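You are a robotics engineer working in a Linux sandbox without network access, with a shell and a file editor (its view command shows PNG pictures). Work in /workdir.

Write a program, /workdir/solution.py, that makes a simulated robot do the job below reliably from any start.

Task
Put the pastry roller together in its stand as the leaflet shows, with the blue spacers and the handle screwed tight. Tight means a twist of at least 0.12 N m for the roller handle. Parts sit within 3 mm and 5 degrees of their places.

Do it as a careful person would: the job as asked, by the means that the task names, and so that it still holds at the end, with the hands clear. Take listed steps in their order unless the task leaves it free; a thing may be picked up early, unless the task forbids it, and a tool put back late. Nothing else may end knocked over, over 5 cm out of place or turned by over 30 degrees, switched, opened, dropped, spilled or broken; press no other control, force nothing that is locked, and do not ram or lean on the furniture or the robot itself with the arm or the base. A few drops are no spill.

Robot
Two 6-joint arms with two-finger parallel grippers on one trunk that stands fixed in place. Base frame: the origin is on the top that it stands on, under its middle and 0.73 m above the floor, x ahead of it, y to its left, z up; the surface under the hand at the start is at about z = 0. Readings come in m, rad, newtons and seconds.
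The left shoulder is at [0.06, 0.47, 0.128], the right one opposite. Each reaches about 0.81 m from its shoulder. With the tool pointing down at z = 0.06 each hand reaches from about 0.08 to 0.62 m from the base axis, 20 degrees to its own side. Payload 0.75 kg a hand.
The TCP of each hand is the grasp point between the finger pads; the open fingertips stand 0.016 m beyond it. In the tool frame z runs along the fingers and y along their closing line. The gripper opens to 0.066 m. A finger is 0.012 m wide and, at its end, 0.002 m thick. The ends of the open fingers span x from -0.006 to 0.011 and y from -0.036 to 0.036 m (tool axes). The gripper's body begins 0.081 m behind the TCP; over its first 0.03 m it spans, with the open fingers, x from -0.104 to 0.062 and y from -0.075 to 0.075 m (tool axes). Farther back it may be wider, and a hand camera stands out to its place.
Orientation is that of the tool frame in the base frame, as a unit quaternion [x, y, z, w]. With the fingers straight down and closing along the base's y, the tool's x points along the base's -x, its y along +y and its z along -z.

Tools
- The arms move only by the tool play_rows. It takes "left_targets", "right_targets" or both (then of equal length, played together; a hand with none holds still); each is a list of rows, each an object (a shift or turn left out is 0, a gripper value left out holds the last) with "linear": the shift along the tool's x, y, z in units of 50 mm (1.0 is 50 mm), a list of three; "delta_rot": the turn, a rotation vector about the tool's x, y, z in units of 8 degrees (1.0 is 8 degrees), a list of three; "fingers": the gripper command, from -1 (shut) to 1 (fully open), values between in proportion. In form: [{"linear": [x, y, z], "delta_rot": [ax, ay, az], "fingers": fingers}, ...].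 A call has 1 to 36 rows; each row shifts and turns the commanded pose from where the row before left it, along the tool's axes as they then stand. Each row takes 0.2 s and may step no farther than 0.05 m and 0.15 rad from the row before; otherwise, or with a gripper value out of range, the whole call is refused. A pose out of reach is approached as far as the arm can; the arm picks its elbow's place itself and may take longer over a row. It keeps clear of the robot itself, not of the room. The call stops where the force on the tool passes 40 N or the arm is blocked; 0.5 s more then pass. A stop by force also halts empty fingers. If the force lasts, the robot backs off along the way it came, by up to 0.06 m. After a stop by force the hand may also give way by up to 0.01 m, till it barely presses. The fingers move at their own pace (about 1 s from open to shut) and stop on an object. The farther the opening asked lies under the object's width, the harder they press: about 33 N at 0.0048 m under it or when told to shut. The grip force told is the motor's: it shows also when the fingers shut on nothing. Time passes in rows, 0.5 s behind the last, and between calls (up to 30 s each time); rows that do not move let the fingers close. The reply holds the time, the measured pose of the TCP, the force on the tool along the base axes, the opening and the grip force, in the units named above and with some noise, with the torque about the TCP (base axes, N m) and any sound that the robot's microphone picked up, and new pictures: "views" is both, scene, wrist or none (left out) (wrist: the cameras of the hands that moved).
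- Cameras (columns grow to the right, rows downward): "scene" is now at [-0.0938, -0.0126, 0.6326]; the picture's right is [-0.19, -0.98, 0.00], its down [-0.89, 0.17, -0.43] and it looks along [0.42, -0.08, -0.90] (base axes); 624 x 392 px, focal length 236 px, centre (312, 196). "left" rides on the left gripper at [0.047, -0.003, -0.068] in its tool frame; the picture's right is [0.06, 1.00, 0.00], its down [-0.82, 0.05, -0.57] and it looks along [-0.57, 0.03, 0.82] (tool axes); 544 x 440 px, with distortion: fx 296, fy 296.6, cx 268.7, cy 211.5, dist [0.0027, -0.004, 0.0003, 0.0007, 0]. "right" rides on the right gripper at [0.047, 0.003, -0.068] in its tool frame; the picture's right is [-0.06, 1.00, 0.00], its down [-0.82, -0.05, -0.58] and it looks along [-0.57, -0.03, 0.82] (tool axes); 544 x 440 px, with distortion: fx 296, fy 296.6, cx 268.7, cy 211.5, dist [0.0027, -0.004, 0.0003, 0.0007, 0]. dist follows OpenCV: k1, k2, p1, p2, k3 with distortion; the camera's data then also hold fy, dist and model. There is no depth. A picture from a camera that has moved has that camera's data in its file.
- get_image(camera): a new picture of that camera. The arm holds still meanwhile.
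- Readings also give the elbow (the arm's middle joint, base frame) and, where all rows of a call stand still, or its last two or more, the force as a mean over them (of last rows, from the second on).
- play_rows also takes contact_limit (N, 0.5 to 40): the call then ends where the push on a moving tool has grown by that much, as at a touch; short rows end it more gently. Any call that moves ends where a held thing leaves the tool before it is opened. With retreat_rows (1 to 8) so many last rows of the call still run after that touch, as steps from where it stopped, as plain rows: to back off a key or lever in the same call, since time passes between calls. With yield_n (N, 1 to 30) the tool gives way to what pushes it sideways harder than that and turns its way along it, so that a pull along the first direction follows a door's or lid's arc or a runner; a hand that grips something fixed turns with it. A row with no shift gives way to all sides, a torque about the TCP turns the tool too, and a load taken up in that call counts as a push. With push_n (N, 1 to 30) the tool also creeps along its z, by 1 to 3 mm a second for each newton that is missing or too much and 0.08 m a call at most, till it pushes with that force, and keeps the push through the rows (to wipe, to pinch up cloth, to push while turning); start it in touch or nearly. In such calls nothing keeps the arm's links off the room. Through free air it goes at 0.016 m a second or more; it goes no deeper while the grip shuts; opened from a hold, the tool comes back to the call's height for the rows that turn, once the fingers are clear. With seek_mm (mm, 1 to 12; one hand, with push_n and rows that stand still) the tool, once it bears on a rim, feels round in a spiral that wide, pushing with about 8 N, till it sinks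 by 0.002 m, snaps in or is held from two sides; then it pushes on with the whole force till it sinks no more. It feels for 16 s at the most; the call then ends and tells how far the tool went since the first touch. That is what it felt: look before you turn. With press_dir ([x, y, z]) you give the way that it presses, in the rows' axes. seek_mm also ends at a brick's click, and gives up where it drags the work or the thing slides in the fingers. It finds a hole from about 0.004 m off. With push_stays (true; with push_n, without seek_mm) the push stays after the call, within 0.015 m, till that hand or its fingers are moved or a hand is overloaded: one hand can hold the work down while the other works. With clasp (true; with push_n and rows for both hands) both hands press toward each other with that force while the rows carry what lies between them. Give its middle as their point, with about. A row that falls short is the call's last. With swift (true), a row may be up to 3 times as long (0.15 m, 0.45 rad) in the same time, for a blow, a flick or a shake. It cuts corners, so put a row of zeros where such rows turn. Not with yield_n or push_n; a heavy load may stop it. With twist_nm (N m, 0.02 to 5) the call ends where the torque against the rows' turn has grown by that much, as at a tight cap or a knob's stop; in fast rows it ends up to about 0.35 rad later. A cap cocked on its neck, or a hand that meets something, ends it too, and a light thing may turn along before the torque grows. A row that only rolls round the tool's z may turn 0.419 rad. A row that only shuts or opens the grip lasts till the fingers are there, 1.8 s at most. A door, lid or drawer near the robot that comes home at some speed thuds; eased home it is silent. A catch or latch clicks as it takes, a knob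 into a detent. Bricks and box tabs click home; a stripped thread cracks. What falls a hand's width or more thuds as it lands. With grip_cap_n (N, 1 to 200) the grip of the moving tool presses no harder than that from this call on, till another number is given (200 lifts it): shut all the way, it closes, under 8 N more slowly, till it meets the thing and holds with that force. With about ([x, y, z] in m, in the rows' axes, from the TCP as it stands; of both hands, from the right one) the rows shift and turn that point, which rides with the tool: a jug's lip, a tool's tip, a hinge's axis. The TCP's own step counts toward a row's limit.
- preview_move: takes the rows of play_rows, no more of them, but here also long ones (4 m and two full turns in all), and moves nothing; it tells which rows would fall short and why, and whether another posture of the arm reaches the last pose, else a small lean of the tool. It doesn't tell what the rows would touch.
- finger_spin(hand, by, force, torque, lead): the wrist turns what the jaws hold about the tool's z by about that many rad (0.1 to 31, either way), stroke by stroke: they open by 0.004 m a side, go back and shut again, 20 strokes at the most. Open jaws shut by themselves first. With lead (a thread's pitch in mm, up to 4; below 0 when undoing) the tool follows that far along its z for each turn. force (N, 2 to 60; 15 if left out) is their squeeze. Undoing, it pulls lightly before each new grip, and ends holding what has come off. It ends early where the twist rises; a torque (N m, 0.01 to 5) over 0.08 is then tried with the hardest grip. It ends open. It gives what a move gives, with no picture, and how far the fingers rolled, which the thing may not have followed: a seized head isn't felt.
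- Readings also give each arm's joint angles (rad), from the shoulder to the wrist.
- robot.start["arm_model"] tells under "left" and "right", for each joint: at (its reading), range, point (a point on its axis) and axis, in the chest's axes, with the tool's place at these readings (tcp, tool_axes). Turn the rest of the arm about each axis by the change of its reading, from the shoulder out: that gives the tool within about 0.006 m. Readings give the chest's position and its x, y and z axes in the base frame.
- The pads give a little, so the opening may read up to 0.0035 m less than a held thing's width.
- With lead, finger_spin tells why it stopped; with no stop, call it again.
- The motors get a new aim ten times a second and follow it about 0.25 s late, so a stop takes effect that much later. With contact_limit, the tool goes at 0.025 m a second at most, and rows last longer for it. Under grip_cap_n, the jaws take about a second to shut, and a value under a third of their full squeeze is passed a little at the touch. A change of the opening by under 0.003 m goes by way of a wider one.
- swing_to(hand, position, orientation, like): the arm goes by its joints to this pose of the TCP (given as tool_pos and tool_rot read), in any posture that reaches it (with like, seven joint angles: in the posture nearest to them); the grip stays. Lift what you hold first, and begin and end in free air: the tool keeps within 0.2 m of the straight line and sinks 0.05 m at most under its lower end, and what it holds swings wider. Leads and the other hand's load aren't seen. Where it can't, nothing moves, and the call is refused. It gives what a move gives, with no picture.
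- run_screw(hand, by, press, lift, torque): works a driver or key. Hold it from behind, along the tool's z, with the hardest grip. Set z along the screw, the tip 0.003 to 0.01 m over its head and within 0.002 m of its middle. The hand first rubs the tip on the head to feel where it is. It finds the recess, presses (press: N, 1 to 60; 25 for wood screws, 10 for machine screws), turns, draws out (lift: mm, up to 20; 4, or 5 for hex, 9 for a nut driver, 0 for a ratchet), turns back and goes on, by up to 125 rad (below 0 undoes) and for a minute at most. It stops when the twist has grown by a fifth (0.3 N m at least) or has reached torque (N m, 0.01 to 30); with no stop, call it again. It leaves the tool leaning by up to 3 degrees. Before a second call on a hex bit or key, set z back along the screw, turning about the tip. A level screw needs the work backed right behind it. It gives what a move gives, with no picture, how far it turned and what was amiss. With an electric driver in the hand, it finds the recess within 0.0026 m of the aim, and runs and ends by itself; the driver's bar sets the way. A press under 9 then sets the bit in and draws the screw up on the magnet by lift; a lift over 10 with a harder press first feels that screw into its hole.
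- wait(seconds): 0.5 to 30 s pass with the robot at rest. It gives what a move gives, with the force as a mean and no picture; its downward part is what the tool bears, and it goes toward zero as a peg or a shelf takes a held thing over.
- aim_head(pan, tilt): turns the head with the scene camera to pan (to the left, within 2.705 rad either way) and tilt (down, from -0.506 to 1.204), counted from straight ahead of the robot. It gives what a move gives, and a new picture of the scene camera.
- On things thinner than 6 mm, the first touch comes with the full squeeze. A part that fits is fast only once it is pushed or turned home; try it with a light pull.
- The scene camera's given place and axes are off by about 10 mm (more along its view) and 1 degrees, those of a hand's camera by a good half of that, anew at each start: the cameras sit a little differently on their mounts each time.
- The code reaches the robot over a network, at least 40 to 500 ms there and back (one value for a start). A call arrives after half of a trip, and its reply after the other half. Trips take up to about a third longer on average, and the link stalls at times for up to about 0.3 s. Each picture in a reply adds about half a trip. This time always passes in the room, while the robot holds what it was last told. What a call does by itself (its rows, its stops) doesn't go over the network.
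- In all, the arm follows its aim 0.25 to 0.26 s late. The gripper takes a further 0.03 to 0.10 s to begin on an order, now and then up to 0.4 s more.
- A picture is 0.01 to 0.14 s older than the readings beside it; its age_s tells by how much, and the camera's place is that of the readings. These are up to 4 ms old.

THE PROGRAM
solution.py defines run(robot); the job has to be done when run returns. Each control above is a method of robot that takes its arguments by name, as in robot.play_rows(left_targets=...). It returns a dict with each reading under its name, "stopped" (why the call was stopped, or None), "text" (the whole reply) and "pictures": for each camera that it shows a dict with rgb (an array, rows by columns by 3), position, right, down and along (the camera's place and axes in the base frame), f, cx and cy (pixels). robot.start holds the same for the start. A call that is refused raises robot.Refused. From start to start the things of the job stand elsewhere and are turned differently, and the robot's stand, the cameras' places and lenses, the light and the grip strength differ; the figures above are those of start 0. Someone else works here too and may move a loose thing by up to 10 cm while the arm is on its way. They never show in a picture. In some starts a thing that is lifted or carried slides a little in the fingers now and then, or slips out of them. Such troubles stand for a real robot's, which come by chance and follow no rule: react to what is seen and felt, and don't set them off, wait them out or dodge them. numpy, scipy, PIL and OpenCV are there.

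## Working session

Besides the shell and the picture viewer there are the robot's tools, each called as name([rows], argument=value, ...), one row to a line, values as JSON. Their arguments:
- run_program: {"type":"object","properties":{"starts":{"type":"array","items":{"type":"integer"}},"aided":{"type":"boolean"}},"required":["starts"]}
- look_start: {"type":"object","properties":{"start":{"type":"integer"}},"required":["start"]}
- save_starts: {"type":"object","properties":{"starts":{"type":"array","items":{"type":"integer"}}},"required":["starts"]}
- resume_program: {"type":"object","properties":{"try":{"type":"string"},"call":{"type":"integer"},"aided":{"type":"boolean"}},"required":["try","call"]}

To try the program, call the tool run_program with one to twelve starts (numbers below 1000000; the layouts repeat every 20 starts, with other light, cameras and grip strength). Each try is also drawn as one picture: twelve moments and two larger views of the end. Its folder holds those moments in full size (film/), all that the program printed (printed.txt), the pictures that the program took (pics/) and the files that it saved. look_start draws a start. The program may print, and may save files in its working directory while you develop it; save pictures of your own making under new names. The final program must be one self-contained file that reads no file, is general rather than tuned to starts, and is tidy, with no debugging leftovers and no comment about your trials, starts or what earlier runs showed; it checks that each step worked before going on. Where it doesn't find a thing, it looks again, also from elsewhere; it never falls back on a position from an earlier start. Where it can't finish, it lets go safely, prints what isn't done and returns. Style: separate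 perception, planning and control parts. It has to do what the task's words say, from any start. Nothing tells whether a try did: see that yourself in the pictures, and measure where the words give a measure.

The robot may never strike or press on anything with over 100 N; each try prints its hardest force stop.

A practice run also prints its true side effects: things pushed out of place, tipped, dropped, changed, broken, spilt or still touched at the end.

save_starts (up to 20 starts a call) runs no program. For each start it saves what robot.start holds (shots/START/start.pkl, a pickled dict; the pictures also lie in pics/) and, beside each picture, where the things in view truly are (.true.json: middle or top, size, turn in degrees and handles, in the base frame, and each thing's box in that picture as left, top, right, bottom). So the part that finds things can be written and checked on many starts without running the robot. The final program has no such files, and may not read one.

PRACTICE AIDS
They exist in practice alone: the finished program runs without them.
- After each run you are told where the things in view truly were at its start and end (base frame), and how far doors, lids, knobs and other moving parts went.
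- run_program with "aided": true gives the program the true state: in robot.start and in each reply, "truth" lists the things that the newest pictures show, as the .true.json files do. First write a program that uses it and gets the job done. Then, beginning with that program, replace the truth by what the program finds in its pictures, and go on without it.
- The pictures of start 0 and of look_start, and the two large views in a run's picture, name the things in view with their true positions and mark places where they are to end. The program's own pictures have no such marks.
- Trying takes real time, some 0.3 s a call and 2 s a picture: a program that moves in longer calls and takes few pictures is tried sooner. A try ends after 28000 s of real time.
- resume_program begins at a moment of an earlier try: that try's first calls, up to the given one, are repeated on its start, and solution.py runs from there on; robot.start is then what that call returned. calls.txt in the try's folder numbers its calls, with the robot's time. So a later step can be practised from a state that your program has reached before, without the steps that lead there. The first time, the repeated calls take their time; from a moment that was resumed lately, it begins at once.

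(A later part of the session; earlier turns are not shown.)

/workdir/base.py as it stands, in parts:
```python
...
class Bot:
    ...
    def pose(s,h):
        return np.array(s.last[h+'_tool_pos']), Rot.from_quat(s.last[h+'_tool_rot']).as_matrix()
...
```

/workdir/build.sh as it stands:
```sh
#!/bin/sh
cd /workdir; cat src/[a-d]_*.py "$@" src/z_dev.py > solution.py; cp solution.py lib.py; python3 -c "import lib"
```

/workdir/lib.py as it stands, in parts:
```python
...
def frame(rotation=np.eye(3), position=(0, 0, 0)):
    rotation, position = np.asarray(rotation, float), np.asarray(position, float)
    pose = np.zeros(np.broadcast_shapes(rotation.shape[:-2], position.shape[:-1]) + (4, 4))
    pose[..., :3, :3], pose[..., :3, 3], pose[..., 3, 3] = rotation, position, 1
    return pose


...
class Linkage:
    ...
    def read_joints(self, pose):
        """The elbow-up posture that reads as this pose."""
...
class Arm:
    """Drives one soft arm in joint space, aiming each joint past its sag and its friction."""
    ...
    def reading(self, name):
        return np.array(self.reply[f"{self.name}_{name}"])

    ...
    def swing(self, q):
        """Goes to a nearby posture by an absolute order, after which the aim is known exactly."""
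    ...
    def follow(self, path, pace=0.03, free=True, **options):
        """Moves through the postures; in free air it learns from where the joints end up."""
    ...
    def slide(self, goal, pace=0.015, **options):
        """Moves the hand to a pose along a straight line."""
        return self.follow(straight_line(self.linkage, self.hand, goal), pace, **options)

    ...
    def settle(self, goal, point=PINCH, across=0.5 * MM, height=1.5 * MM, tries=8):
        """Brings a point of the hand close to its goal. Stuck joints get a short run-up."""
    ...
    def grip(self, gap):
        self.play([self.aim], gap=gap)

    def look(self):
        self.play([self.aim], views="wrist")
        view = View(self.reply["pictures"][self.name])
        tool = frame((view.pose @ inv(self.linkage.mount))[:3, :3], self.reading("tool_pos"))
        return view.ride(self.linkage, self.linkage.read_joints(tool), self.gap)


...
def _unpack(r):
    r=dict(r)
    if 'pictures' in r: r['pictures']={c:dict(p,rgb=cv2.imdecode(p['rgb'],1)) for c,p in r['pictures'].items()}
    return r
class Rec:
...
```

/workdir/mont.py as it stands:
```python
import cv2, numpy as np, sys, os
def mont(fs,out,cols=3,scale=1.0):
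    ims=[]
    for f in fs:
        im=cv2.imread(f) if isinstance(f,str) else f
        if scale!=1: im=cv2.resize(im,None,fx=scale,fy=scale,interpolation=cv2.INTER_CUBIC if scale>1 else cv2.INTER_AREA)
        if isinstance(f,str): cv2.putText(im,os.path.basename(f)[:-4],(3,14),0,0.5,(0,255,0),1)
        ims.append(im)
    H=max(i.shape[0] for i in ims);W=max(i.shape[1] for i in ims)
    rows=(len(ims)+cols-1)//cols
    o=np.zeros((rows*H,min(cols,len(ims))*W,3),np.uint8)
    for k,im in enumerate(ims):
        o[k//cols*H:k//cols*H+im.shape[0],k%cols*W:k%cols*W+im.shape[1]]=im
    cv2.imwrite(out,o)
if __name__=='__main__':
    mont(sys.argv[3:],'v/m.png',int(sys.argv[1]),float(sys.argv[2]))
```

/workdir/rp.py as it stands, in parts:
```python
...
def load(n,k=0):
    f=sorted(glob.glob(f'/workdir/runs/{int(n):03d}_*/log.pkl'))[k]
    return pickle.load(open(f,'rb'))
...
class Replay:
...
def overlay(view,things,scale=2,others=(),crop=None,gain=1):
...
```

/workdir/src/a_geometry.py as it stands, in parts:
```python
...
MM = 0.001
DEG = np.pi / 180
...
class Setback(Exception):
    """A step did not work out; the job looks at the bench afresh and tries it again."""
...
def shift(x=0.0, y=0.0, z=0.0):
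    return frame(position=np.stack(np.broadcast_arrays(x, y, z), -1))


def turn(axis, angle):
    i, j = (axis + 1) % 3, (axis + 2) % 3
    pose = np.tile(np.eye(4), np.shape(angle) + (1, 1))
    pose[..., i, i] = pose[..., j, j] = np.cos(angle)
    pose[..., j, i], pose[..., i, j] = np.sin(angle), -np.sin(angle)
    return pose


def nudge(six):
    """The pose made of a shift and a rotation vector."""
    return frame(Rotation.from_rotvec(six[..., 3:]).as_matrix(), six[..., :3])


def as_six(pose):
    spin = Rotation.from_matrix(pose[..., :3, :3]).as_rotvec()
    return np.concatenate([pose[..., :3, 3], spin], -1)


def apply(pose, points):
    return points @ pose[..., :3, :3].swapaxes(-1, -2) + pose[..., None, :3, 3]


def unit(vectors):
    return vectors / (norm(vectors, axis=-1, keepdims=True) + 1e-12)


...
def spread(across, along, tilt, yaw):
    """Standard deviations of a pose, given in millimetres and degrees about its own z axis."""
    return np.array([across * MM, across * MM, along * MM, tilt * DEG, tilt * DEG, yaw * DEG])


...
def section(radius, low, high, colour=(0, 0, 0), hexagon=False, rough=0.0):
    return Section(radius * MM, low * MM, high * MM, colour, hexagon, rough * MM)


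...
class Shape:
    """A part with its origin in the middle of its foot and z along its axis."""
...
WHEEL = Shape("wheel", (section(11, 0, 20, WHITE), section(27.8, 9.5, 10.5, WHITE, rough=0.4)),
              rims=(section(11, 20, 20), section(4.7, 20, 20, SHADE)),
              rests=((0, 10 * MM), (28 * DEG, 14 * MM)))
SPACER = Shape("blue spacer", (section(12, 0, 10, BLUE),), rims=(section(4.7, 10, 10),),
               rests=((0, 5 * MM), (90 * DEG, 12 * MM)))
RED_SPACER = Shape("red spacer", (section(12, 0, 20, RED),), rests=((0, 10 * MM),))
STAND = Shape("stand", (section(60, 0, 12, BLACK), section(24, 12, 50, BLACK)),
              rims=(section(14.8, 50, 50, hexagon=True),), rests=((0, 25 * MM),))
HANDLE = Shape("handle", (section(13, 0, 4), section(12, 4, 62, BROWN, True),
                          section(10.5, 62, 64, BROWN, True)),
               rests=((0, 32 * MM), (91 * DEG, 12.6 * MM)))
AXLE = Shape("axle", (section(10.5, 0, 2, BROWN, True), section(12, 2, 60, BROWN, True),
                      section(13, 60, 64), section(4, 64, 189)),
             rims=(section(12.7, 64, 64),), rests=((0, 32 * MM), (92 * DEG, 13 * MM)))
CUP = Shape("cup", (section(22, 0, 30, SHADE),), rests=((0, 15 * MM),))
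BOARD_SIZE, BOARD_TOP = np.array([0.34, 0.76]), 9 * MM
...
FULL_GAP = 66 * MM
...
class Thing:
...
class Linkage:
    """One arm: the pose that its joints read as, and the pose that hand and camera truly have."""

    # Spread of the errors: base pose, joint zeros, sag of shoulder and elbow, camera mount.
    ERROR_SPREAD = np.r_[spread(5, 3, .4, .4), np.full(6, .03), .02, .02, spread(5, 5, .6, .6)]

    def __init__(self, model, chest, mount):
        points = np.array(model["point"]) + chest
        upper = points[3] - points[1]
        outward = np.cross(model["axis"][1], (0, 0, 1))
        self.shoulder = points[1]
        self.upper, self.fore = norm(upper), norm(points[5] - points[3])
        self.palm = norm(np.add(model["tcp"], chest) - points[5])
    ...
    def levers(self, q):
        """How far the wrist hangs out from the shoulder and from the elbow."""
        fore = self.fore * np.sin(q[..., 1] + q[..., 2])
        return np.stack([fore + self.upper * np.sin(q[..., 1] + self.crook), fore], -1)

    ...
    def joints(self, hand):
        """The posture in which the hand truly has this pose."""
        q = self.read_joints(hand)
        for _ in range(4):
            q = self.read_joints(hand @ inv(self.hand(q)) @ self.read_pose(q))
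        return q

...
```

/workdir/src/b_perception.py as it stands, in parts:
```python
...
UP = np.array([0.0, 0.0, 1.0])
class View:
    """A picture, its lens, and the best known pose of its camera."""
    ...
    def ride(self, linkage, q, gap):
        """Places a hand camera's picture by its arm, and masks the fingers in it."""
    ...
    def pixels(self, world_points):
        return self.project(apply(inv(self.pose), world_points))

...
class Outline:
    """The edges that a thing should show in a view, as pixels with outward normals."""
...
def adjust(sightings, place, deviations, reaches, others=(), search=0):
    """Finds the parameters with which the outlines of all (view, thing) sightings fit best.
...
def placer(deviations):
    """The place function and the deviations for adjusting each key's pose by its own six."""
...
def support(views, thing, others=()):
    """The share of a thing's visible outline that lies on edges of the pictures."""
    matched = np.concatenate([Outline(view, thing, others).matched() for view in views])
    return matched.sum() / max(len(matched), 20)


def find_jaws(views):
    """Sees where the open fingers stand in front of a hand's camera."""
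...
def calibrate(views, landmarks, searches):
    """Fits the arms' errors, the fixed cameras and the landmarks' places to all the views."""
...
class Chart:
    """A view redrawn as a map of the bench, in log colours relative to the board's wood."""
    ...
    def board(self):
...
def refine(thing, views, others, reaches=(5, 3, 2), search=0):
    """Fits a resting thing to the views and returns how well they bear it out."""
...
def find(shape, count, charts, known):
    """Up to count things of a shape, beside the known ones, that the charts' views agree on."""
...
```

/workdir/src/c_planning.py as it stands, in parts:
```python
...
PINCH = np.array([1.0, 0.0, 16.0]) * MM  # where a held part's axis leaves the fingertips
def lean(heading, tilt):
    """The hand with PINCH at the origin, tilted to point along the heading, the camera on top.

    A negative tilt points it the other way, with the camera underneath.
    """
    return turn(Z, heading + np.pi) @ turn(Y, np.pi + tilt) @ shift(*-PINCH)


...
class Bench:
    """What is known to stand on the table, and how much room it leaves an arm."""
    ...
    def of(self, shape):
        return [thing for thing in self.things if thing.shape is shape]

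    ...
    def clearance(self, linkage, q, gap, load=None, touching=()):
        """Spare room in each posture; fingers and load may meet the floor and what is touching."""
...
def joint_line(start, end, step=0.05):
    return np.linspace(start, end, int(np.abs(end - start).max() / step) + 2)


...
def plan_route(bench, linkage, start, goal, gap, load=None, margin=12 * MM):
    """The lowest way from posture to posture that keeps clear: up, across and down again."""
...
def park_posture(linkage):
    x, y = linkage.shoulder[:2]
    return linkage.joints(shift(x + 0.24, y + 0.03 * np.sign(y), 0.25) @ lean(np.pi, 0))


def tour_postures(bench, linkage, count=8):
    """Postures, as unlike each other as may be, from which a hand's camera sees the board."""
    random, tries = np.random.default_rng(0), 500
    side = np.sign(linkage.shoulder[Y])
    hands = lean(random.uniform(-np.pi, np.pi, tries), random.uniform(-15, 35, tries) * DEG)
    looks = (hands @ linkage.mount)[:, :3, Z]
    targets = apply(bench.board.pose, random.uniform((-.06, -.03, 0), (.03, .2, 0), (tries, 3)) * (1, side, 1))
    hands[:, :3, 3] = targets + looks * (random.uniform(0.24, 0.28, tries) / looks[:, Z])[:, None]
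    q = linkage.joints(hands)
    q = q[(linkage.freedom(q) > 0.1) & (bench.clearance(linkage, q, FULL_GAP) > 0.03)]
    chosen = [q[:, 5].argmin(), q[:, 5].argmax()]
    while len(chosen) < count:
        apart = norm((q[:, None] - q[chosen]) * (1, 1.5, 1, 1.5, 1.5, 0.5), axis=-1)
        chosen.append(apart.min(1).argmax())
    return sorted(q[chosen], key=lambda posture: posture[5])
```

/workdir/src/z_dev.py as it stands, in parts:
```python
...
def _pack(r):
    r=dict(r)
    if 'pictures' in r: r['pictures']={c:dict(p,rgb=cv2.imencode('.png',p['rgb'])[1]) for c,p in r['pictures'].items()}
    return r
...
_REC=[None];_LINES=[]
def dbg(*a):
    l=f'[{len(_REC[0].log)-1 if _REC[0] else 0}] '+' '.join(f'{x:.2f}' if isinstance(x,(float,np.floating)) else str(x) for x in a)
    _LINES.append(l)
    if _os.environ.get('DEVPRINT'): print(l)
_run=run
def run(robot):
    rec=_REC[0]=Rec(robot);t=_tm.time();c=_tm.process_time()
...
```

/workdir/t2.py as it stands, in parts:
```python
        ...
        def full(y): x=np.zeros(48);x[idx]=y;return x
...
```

```bash
cd /workdir; python3 - <<'E'
s=open('src/a_geometry.py').read()
s=s.replace("np.full(6, .03), .02, .02,","np.full(6, .03), .03, .03,")
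open('src/a_geometry.py','w').write(s)
s=open('src/c_planning.py').read()
a=s.index("def tour_postures")
s=s[:a]+'''def tour_postures(bench, linkage, heights, count):
    """Postures, as unlike each other as may be, from which a hand's camera sees the board."""
    random, tries = np.random.default_rng(0), 700
    side = np.sign(linkage.shoulder[Y])
    hands = lean(random.uniform(-np.pi, np.pi, tries), random.uniform(-15, 35, tries) * DEG)
    looks = (hands @ linkage.mount)[:, :3, Z]
    targets = apply(bench.board.pose, random.uniform((-.06, -.03, 0), (.03, .2, 0), (tries, 3)) * (1, side, 1))
    hands[:, :3, 3] = targets + looks * (random.uniform(*heights, tries) / looks[:, Z])[:, None]
    q = linkage.joints(hands)
    q = q[linkage.freedom(q) > 0.1]
    q = q[bench.clearance(linkage, q, FULL_GAP) > 0.03]
    chosen = [q[:, 5].argmin(), q[:, 5].argmax()]
    while len(chosen) < count:
        apart = norm((q[:, None] - q[chosen]) * (1, 1.5, 1, 1.5, 1.5, 0.5), axis=-1)
        chosen.append(apart.min(1).argmax())
    return sorted(q[chosen], key=lambda posture: posture[5])


def effort(bench, linkage, hands, gap, load=None, touching=()):
    """The cost of each row of hand poses; infinite where one is out of reach or has no room."""
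    q = linkage.joints(hands)
    freedom = linkage.freedom(q).min(1)
    able = (freedom > 0) & (np.abs(np.diff(q, axis=1)) < 1.5).all((1, 2))
    spare = np.full(len(q), -1.0)
    if able.any():
        room = bench.clearance(linkage, q[able].reshape(-1, 6), gap, load, touching)
        spare[able] = room.reshape(able.sum(), -1).min(1)
    cost = np.exp(-np.abs(freedom) / 0.15) + np.exp(-np.abs(spare) / (5 * MM))
    return np.where(spare > 0, cost + 2 * linkage.levers(q)[:, 0, 0] + 0.2 * np.abs(q[:, 0, 3]), np.inf)


@dataclass(frozen=True)
class Hold:
    """How a part is held: how far up, how wide it is there, and the hand's tilts, best first."""
    height: float
    width: float
    tilts: tuple

    @property
    def opening(self):
        return self.width + 20 * MM


HOLDS = {WHEEL: Hold(15 * MM, 22 * MM, (29, 20, 38, 10)),
         SPACER: Hold(3.2 * MM, 24 * MM, (29, 20, 38, 10)),
         AXLE: Hold(120 * MM, 8 * MM, (-20, -10, -30, 0)),
         HANDLE: Hold(38 * MM, 24 * MM, (-10, -20, -30))}
HOVER = 35 * MM


def grasps(thing, tilt):
    """The poses, in a thing's own frame, in which a hand of this tilt can take it."""
    headings = np.arange(30, 390, 60 if thing.shape is HANDLE else 15) * DEG
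    return shift(z=HOLDS[thing.shape].height) @ lean(headings, tilt)


def plan_grasp(bench, linkages, thing, use):
    """The arm and the grasp that suit both taking a thing and its use, or None."""
    best, hold = (np.inf, None), HOLDS[thing.shape]
    for rank, tilt in enumerate(hold.tilts):
        options = grasps(thing, tilt * DEG)
        hands = shift(z=np.array([0, 0.5, 1]) * HOVER) @ thing.pose @ options[:, None]
        for linkage in linkages:
            costs = rank + effort(bench, linkage, hands, hold.opening, touching=[thing])
            for i in np.argsort(costs)[:4 if thing.shape.hexagonal else 1]:
                if costs[i] < best[0]:
                    cost = costs[i] + use(linkage, Thing(thing.shape, inv(options[i])))[0]
                    best = min(best, (cost, (linkage, options[i])), key=lambda pair: pair[0])
    return best[1]


def plan_placing(bench, linkage, load, place, stages, turns, touching):
    """Cost and pose of the load at a place, turned so that the arm can make all the stages."""
    poses = place @ turn(Z, np.asarray(turns) * DEG)
    hands = poses[:, None] @ stages @ inv(load.pose)
    costs = effort(bench, linkage, hands, HOLDS[load.shape].opening, load, touching)
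    return costs.min(), poses[costs.argmin()]


'''
open('src/c_planning.py','w').write(s)
s=open('src/z_dev.py').read()
s=s.replace("_run=run\n",'''class _P(_pk.Pickler):
    def persistent_id(s,o):
        if isinstance(o,Rec): return ('robot',)
        if isinstance(o,type) and globals().get(o.__name__) is o: return ('g',o.__name__)
        if isinstance(o,Shape):
            for k,v in globals().items():
                if v is o: return ('g',k)
    def reducer_override(s,o):
        if globals().get(type(o).__name__) is type(o) and type(o) is not partial:
            d=dict(o.__dict__)
            if isinstance(o,View): d.update(image=None,known_slopes={})
            import copyreg
            return (copyreg._reconstructor,(type(o),object,None),d)
        return NotImplemented
def _setstate(s,d): s.__dict__.update(d);s.image=cv2.GaussianBlur(s.rgb.astype(np.float32),(0,0),0.7)
View.__setstate__=_setstate
def checkpoint(job,name):
    if _REC[0] and not _os.environ.get('OFFLINE'):
        n=len(_REC[0].log)-1;_P(open(f'ck_{n}.pkl','wb')).dump(job);dbg('CHECKPOINT',name)
def restore(path):
    u=_pk.Unpickler(open(path,'rb'))
    class U(_pk.Unpickler):
        def persistent_load(s,p): return _REC[0] if p[0]=='robot' else globals()[p[1]]
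    return U(open(path,'rb')).load()
_run=run
''')
open('src/z_dev.py','w').write(s)
E
cat > src/e_job.py <<'E'
# ======================================================================================
# The job
# ======================================================================================

STACK = (WHEEL, SPACER, WHEEL, SPACER, WHEEL, SPACER, WHEEL)
SOCKET_DEPTH = 38 * MM
MAST = Shape("mast", (section(45, 0, 40), section(30, 40, 300)))
ARM_BASE = Shape("arm base", (section(100, 0, 30), section(65, 30, 160)))


def six(pose):
    return as_six(pose) * np.repeat([1000, 1 / DEG], 3)


class Job:
    def __init__(self, robot):
        self.robot = robot
        self.arms = [Arm(robot, name) for name in ("left", "right")]
        self.bench = self.scene = self.stand = self.axle = None
        self.stack = []

    # ---- Getting about

    def travel(self, arm, q, gap=None, margin=12 * MM):
        for other in self.arms:
            if other is not arm:
                self.park(other)
        self.go(arm, q, gap, margin)

    def go(self, arm, q, gap=None, margin=12 * MM):
        route = plan_route(self.bench, arm.linkage, arm.q, q, max(arm.gap, gap or 0), arm.load, margin)
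        if arm.follow(route, gap=gap):
            raise Setback("the arm was stopped on its way")

    def park(self, arm):
        rest = park_posture(arm.linkage)
        if np.abs(arm.q - rest).max() > 0.15:
            self.go(arm, rest, margin=25 * MM)
        if not arm.aim_known:
            arm.swing(rest)

    # ---- Finding things

    def tour(self, arm, heights, count):
        postures = tour_postures(self.bench, arm.linkage, heights, count)
        views = []
        for q in postures[::-1 if arm.q[5] > 0 else 1]:
            self.travel(arm, q, FULL_GAP, 25 * MM)
            views.append(arm.look())
        return views

    def take_stock(self, views):
        bench = self.bench
        charts = [Chart(view, bench.board) for view in views]
        bench.things = []
        for shape, count in ((STAND, 1), (RED_SPACER, 3), (SPACER, 3), (WHEEL, 4), (AXLE, 1), (HANDLE, 1)):
            bench.things += find(shape, count, charts, bench.things + bench.robot_parts)
            if shape is AXLE:
                cup = Thing(CUP, shift(*bench.things[-1].pose[:2, 3], BOARD_TOP))
                dbg('cup', refine(cup, views, bench.things))
                bench.things.append(cup)
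        for t in bench.things: dbg(t.shape.name, six(t.pose))

    def survey(self):
        for arm in self.arms:
            arm.slide(shift(z=max(0, 0.26 - arm.hand[Z, 3])) @ arm.hand, free=False)
            arm.follow(joint_line(arm.q, park_posture(arm.linkage)), free=False, gap=FULL_GAP)
            arm.swing(park_posture(arm.linkage))
        self.scene = View(self.robot.aim_head(pan=0, tilt=1.0)["pictures"]["scene"])
        parts = [Thing(MAST, shift())] + [Thing(ARM_BASE, shift(*arm.linkage.shoulder[:2])) for arm in self.arms]
        bench = self.bench = Bench(Chart(self.scene).board(), parts)
        views = [self.scene]
        self.take_stock(views)
        for arm in self.arms[::-1]:
            for heights, count, searches in (((0.24, 0.28), 6, (45, 15, 0)), ((0.06, 0.12), 4, (15, 0))):
                views += self.tour(arm, heights, count)
                dbg('jaws', find_jaws([view for view in views if view.linkage is arm.linkage]))
                landmarks = [t for t in bench.things if t.upright and t.shape in (STAND, RED_SPACER, SPACER, WHEEL)]
                dbg('calibrated', calibrate(views, [bench.board] + landmarks, searches), arm.linkage.errors * 1000)
                self.take_stock(views)
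        self.stand = bench.of(STAND)[0]

    # ---- Taking things

    def pick(self, thing, use):
        hold = HOLDS[thing.shape]
        linkage, grasp = plan_grasp(self.bench, [arm.linkage for arm in self.arms], thing, use)
        arm = next(arm for arm in self.arms if arm.linkage is linkage)
        self.travel(arm, linkage.joints(shift(z=HOVER) @ thing.pose @ grasp), hold.opening)
        before = thing.pose
        dbg('pick', thing.shape.name, arm.name, arm.q, refine(thing, [arm.look()], self.bench.things, search=25), six(inv(before) @ thing.pose))
        goal = thing.pose @ grasp
        arm.slide(shift(z=3 * MM) @ goal, 8 * MM)
        dbg('settle', arm.settle(goal, across=1.0 * MM, height=0.8 * MM) * 1000)
        before = thing.pose
        dbg('low', refine(thing, [arm.look()], self.bench.things), six(inv(before) @ thing.pose))
        hand = arm.hand
        arm.grip(0)
        dbg('gap', arm.gap * 1000, arm.reading('grip_force'), six(inv(hand) @ arm.hand))
        arm.load = Thing(thing.shape, inv(arm.hand) @ thing.pose)
        self.bench.things.remove(thing)
        self.see_load(arm, arm.look())
        arm.slide(shift(z=45 * MM) @ arm.hand, 8 * MM)
        self.see_load(arm, arm.look())
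        return arm

    def see_load(self, arm, view):
        hand = view.pose @ arm.linkage.jaws
        held = Thing(arm.load.shape, hand @ arm.load.pose)

        def place(x):
            held.pose = hand @ shift(*PINCH) @ nudge(x) @ shift(*-PINCH) @ arm.load.pose
        adjust([(view, held)], place, np.r_[2 * MM, 1 * MM, 2 * MM, 2 * DEG, 4 * DEG, 2 * DEG], (8, 5, 3, 2, 2))
        dbg('load', support([view], held), six(inv(hand @ arm.load.pose) @ held.pose), 'gap', arm.gap * 1000)
        arm.load.pose = inv(hand) @ held.pose
        return held

    # ---- The steps

    def plan_seating(self, linkage, load):
        stages = shift(z=np.array([12 * MM, -SOCKET_DEPTH]))
        return plan_placing(self.bench, linkage, load, self.stand.pose @ shift(z=STAND.height), stages,
                            range(0, 360, 60), [self.stand])

    def seat_axle(self):
        axle = self.bench.of(AXLE)[0]
        others = [t for t in self.bench.things if t is not axle]

        def use(linkage, load):
            self.bench.things = others
            plan = self.plan_seating(linkage, load)
            self.bench.things = others + [axle]
            return plan
        arm = self.pick(axle, use)
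        seat = inv(self.stand.pose) @ self.plan_seating(arm.linkage, arm.load)[1]
        goal = lambda z: self.stand.pose @ seat @ shift(z=z) @ inv(arm.load.pose)
        self.travel(arm, arm.linkage.joints(goal(14 * MM)))
        for _ in range(2):
            view = arm.look()
            held = self.see_load(arm, view)
            before = self.stand.pose
            dbg('stand', refine(self.stand, [view], [held]), six(inv(before) @ self.stand.pose))
            dbg('settle', arm.settle(goal(4 * MM), arm.load.pose[:3, 3], across=0.7 * MM) * 1000)
        checkpoint(self, 'above socket')
        for z in range(0, -50, -4):
            arm.slide(goal(z * MM), 2 * MM, free=False)
            now = six(inv(self.stand.pose @ seat) @ arm.hand @ arm.load.pose)
            dbg('down', z, now, arm.reading('contact_force'))
            if now[Z] - z > 5:
                break
        held = self.see_load(arm, arm.look())
        if now[Z] > -20:
            raise Setback('blocked')
        arm.grip(HOLDS[AXLE].opening)
        arm.load, self.axle = None, held
        self.bench.things.append(held)
        before = held.pose
        adjust([(arm.look(), held)], *placer({held: spread(1, 3, 1, 3)}), (6, 4, 2, 2), self.bench.things)
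        dbg('axle', six(inv(self.stand.pose @ seat) @ held.pose))
        arm.slide(shift(z=0.09) @ arm.hand)
        arm.look()

    def plan_threading(self, linkage, load):
        stages = shift(z=np.array([12 * MM, -80 * MM]))
        place = shift(*apply(self.axle.pose, UP * AXLE.height)[0])
        return plan_placing(self.bench, linkage, load, place, stages, range(0, 360, 10), [self.axle] + self.stack)

    def thread_ring(self, shape):
        ring = min(self.bench.of(shape), key=lambda t: norm(t.middle - self.stand.middle) + (t in self.stack))
        arm = self.pick(ring, self.plan_threading)
        top = self.plan_threading(arm.linkage, arm.load)[1]
        hand = top @ shift(z=8 * MM) @ inv(arm.load.pose)
        forward = unit(hand[:3, Z] * (1, 1, 0))
        views = []
        for side in (-1, 1):
            self.travel(arm, arm.linkage.joints(shift(*forward * side * (shape.sections[-1].radius + 14 * MM)) @ hand), margin=0)
            views.append(arm.look())
            held = self.see_load(arm, views[-1])
        checkpoint(self, 'beside tip')
        return arm


def run(robot):
    job = Job(robot)
    job.survey()
    checkpoint(job, 'surveyed')
    job.seat_axle()
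    checkpoint(job, 'seated')
    job.thread_ring(WHEEL)
E
./build.sh src/e_job.py
```

```text
(no output)
```

run_program(starts=[6], aided=true)

```text
start 6: the program ran to its end; ended at 210 s after 77 calls; force stops 0; side effects: roller axle is still touched; picture: runs/007_start6/film.png
truly, at the start (base frame, m): roller axle middle [0.33, 0.15, 0.103], turned -70.0 degrees; fluted wheel middle [0.132, -0.196, 0.019], turned 99.0 degrees; blue spacer middle [0.438, -0.095, 0.014], turned 61.0 degrees; fluted wheel middle [0.244, -0.3, 0.019], turned 173.0 degrees; blue spacer middle [0.182, 0.269, 0.014], turned -152.0 degrees; fluted wheel middle [0.16, -0.009, 0.019], turned 41.0 degrees; blue spacer middle [0.146, 0.105, 0.014], turned 136.0 degrees; fluted wheel middle [0.427, -0.177, 0.019], turned 179.0 degrees; roller handle middle [0.426, -0.278, 0.041], turned 170.0 degrees; roller stand middle [0.28, 0.0, 0.034], turned -90.0 degrees; red spacer middle [0.24, 0.183, 0.019], turned -90.0 degrees; roller board middle [0.3, 0.0, 0.02], turned -90.0 degrees; red spacer middle [0.36, 0.245, 0.019], turned -90.0 degrees; red spacer middle [0.27, 0.3, 0.019], turned -90.0 degrees; roller leaflet middle [0.57, 0.0, 0.133], turned -90.0 degrees
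truly, at the end (base frame, m): roller axle middle [0.28, -0.001, 0.15], turned -41.0 degrees; fluted wheel middle [0.132, -0.196, 0.019], turned 99.0 degrees; blue spacer middle [0.438, -0.095, 0.014], turned 61.0 degrees; fluted wheel middle [0.244, -0.3, 0.019], turned 173.0 degrees; blue spacer middle [0.182, 0.269, 0.014], turned -152.0 degrees; fluted wheel middle [0.16, -0.009, 0.019], turned 41.0 degrees; blue spacer middle [0.146, 0.105, 0.014], turned 136.0 degrees; fluted wheel middle [0.427, -0.177, 0.019], turned 179.0 degrees; roller handle middle [0.426, -0.278, 0.041], turned 170.0 degrees; roller stand middle [0.28, 0.0, 0.034], turned -90.0 degrees; roller board middle [0.3, 0.0, 0.02], turned -90.0 degrees; red spacer middle [0.24, 0.183, 0.019], turned -90.0 degrees; roller leaflet middle [0.57, 0.0, 0.133], turned -90.0 degrees; red spacer middle [0.36, 0.245, 0.019], turned -90.0 degrees; red spacer middle [0.27, 0.3, 0.019], turned -90.0 degrees
Traceback (most recent call last):
  File "solution.py", line 1275, in run
    try: _run(rec)
         ~~~~^^^^^
  File "solution.py", line 1214, in run
    job.seat_axle()
    ~~~~~~~~~~~~~^^
  File "solution.py", line 1180, in seat_axle
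    raise Setback('blocked')
<run_path>.Setback: blocked

real 193 s, cpu 28 s
```

```bash
cd /workdir; grep -v "find\|spacer \[\|wheel \[" runs/007*/dbg.txt | cut -c1-200
```

```text
[7] cup 0.60
[7] stand [294.9   -8.31   9.02   0.     0.    29.14]
[7] axle [341.85 142.21   9.    -1.14  -0.31  37.18]
[7] cup [340.02 143.78   9.     0.     0.     0.  ]
[7] handle [ 451.21 -288.72    9.      0.      0.     45.86]
[19] jaws 0.98
[19] calibrated 0.97 [  2.51  -5.06   1.02   0.03  -2.05   0.05   0.93   2.51  -2.76 -13.   -38.28 -41.28   4.15   5.74  -2.38  -5.27  -2.54  -4.88   0.01  -5.51]
[19] cup 0.71
[19] stand [291.75  -6.96   9.45   0.     0.    27.99]
[19] axle [342.35 143.12   8.99  -0.02  -0.08  41.19]
[19] cup [342.57 141.53   9.     0.     0.     0.  ]
[19] handle [ 437.46 -285.47    9.09    0.      0.     47.35]
[28] jaws 0.95
[28] calibrated 0.98 [  2.47  -4.97   0.07  -0.15  -2.12   0.02   0.5    1.86 -10.6  -12.68 -36.98 -41.14   6.04  27.76  -2.37  -4.9   -3.16  -4.63   0.05  -5.47]
[28] cup 0.71
[28] stand [291.73  -6.9    9.36   0.     0.    30.52]
[28] axle [342.28 143.1    8.99   0.08  -0.05  23.6 ]
[28] cup [342.29 140.69   9.34   0.     0.     0.  ]
[28] handle [ 437.22 -285.58    9.09    0.      0.     47.27]
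[41] jaws 0.99
[41] calibrated 0.99 [  5.99  -5.33   0.22   2.06  -4.54   0.23   4.36  -0.5   10.07  -8.69 -22.79  -2.54   0.75 -15.71  -1.98   2.21   2.41   6.78   2.71   2.05]
[41] cup 0.57
[41] stand [289.82  -5.25   9.2    0.     0.    29.54]
[41] axle [339.52 144.23   9.24  -0.14  -0.33  32.82]
[41] cup [339.17 142.9    9.06   0.     0.     0.  ]
[41] handle [ 436.92 -283.1     8.98    0.      0.     32.64]
[49] jaws 0.99
[49] calibrated 0.99 [  5.92  -5.26   0.05   2.04  -5.17   0.23   4.39   1.53  -2.5   -8.66 -22.2   -2.53  -0.05  21.37  -1.94   2.31   2.1    7.02   2.75   2.08]
[49] cup 0.57
[49] stand [289.86  -5.35   9.25   0.     0.    30.13]
[49] axle [339.65 144.11   9.53  -0.16  -0.2   27.2 ]
[49] cup [339.14 143.22   8.99   0.     0.     0.  ]
[49] handle [ 436.7  -283.29    8.91    0.      0.      8.01]
[49] CHECKPOINT surveyed
[51] pick axle left [-0.82 -0.    1.78 -0.11  1.05  0.32] 0.88 [-0.03  0.49 -0.22 -0.31  0.05 -7.85]
[57] settle [0.15 0.21 0.75]
[58] low 0.82 [ 0.06  1.71  0.07  1.33  0.22 -3.4 ]
[59] gap 6.70 32.7 [ 0.09  0.07  0.6  -0.    0.   -0.  ]
[60] load 0.76 [-0.26 -0.13  0.66 -0.16  0.03 -0.17] gap 6.70
[62] load 0.84 [-0.18 -0.06 -0.04  0.18  0.08  3.5 ] gap 6.80
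[64] load 0.75 [ 0.1   0.22  0.79 -0.14 -0.05 -1.93] gap 6.80
[64] stand 0.93 [-0.34  0.76 -0.01  0.    0.    4.17]
[69] settle [ 0.36 -0.25  0.09]
[70] load 0.74 [-0.02  0.97  0.61  0.48  0.03 -1.79] gap 6.80
[70] stand 0.94 [-0.12 -0.04 -0.04  0.    0.   -0.63]
[73] settle [-0.38 -0.01  0.88]
[73] CHECKPOINT above socket
[74] down 0 [0.02 1.42 0.17 0.26 0.01 0.1 ] [  5.5 -13.8   3.7]
[75] down -4 [ 0.11  0.41 -1.7   0.    0.02  0.2 ] [  5.8 -14.2   5.7]
[76] down -8 [-0.   -2.64 -2.07 -0.72  0.02 -0.38] [ 3.  -7.5 12.7]
[77] load 0.76 [ 0.02  5.68  0.58  2.48 -0.06  0.73] gap 6.80
Traceback (most recent call last):
  File "solution.py", line 1275, in run
    try: _run(rec)
         ~~~~^^^^^
  File "solution.py", line 1214, in run
    job.seat_axle()
    ~~~~~~~~~~~~~^^
  File "solution.py", line 1180, in seat_axle
    raise Setback('blocked')
<run_path>.Setback: blocked
```

```bash
cd /workdir; cat >> rp.py <<'E'
def at(n,ck,k=0):
    """job restored at a checkpoint, and a function giving the view of any call"""
    log=load(n,k);d=os.path.dirname(sorted(glob.glob(f'/workdir/runs/{int(n):03d}_*/log.pkl'))[k])
    os.environ['OFFLINE']='1';R=Replay(log);R.i=ck;rec=lib._REC[0]=lib.Rec(R);rec.log=list(log[:ck+1])
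    job=lib.restore(f'{d}/ck_{ck}.pkl')
    def view(i):
        r=lib._unpack(log[i][2]);(c,p),=r['pictures'].items();v=View(p)
        if c=='scene': v.pose=job.scene.pose;return v
        a=job.arms[c=='right'];tool=frame((v.pose @ inv(a.linkage.mount))[:3, :3], r[c+"_tool_pos"])
        return v.ride(a.linkage,a.linkage.read_joints(tool),r[c+'_finger_gap'])
    return job,view,log
E
cat > o7.py <<'E'
from rp import *
job,view,log=at(7,73);a=job.arms[0]
ims=[view(i).rgb[...,::-1] for i in(51,58,62,64,70,77)]
mont(ims,'v/a.png',3,1.1)
for i in(51,58,60,62,64,70,77): print([(t['centre'],t['yaw'],t.get('tilt')) for t in log[i][2]['truth'] if 'axle' in t['name']])
E
python3 o7.py
```

```text
[([0.33, 0.15, 0.103], -70.0, 0)]
[([0.33, 0.15, 0.103], -70.0, 0)]
[([0.33, 0.15, 0.103], -69.0, 0)]
[([0.331, 0.15, 0.149], -66.0, 0)]
[([0.281, 0.0, 0.163], -52.0, 1)]
[([0.28, -0.001, 0.156], -46.0, 1)]
[([0.28, -0.001, 0.15], -41.0, 1)]
```

View /workdir/v/a.png

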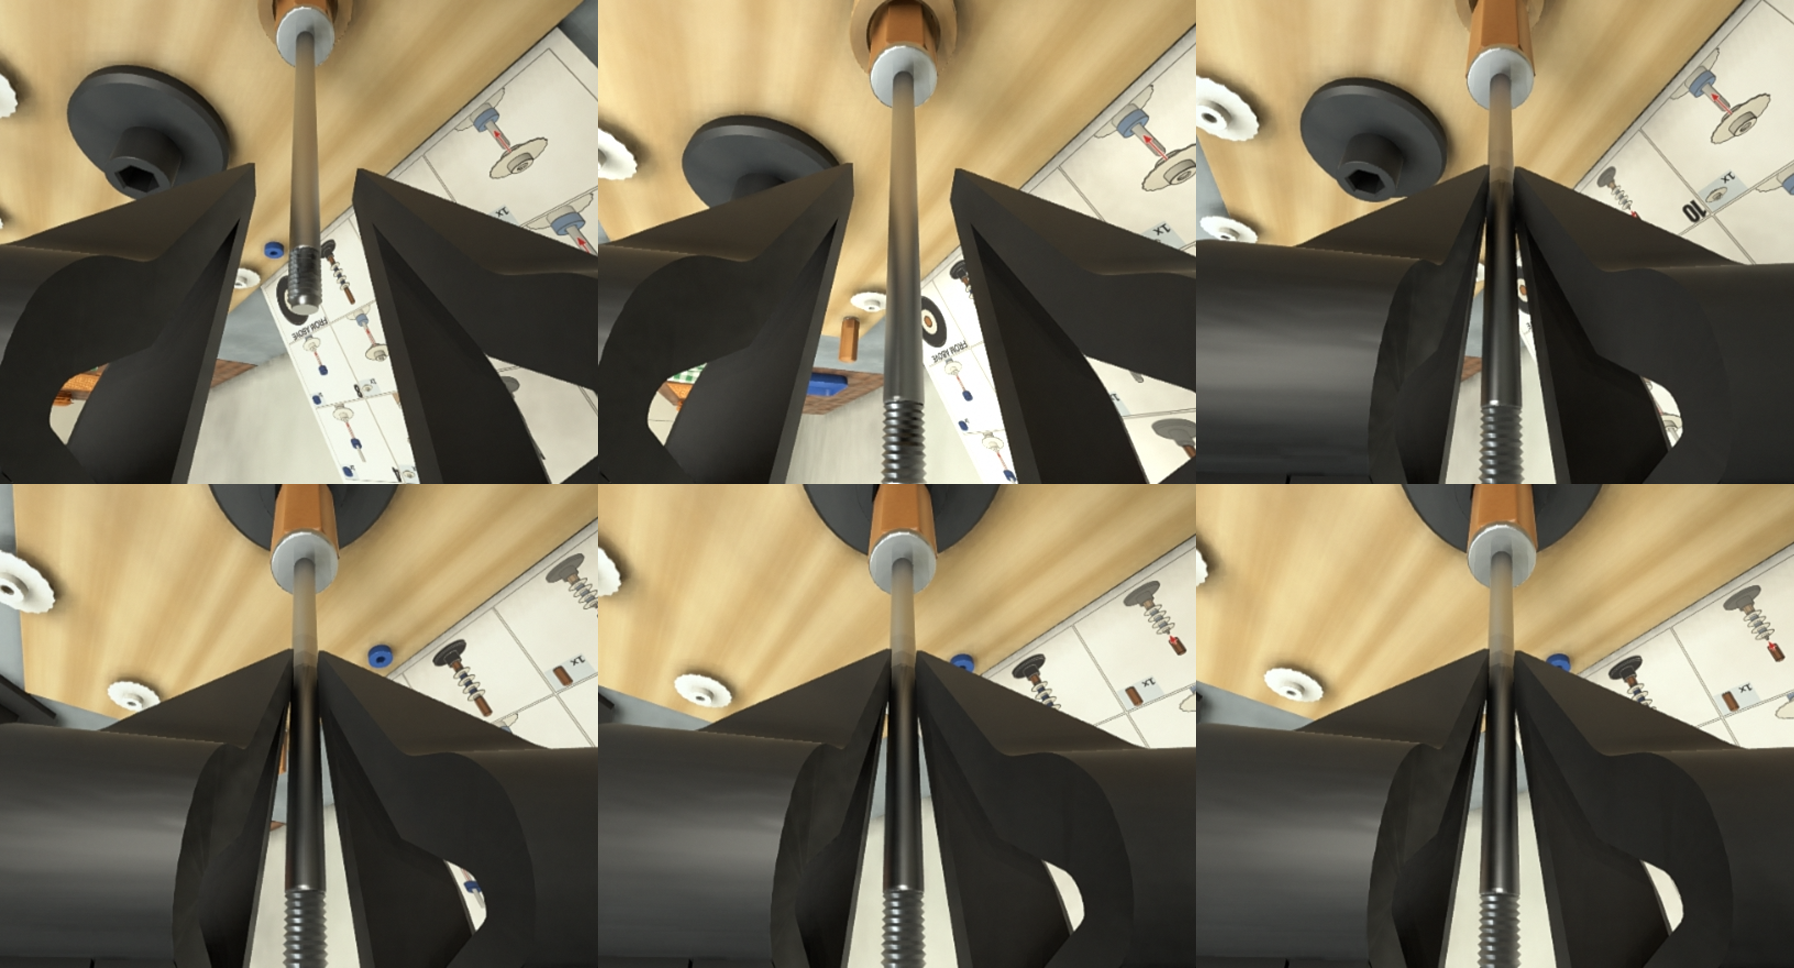

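```bash
cd /workdir; cat > o7.py <<'E'
from rp import *
job,view,log=at(7,49);b=job.bench
ax=b.of(AXLE)[0];h=b.of(HANDLE)[0]
ax.pose=shift(*ax.pose[:2,3],.009)@turn(Z,-70*DEG);h.pose=shift(*h.pose[:3,3])@turn(Z,170*DEG)
V=[view(i) for i in range(8,59) if log[i][2].get('pictures')]
ims=[]
for t in(ax,h):
    vs=sorted([v for v in V if Outline(v,t,b.things).share>.5],key=lambda v:norm(v.pose[:3,3]-t.pose[:3,3]))[:5]
    for th in([],[t]+b.of(CUP)):
        for v in vs:
            c=v.pixels(t.pose[:3,3]+UP*.035)[0];ims.append(overlay(v,th,3,b.things,(*c,120,120)))
mont(ims,'v/a.png',5,1)
E
python3 o7.py
```

```text
(no output)
```

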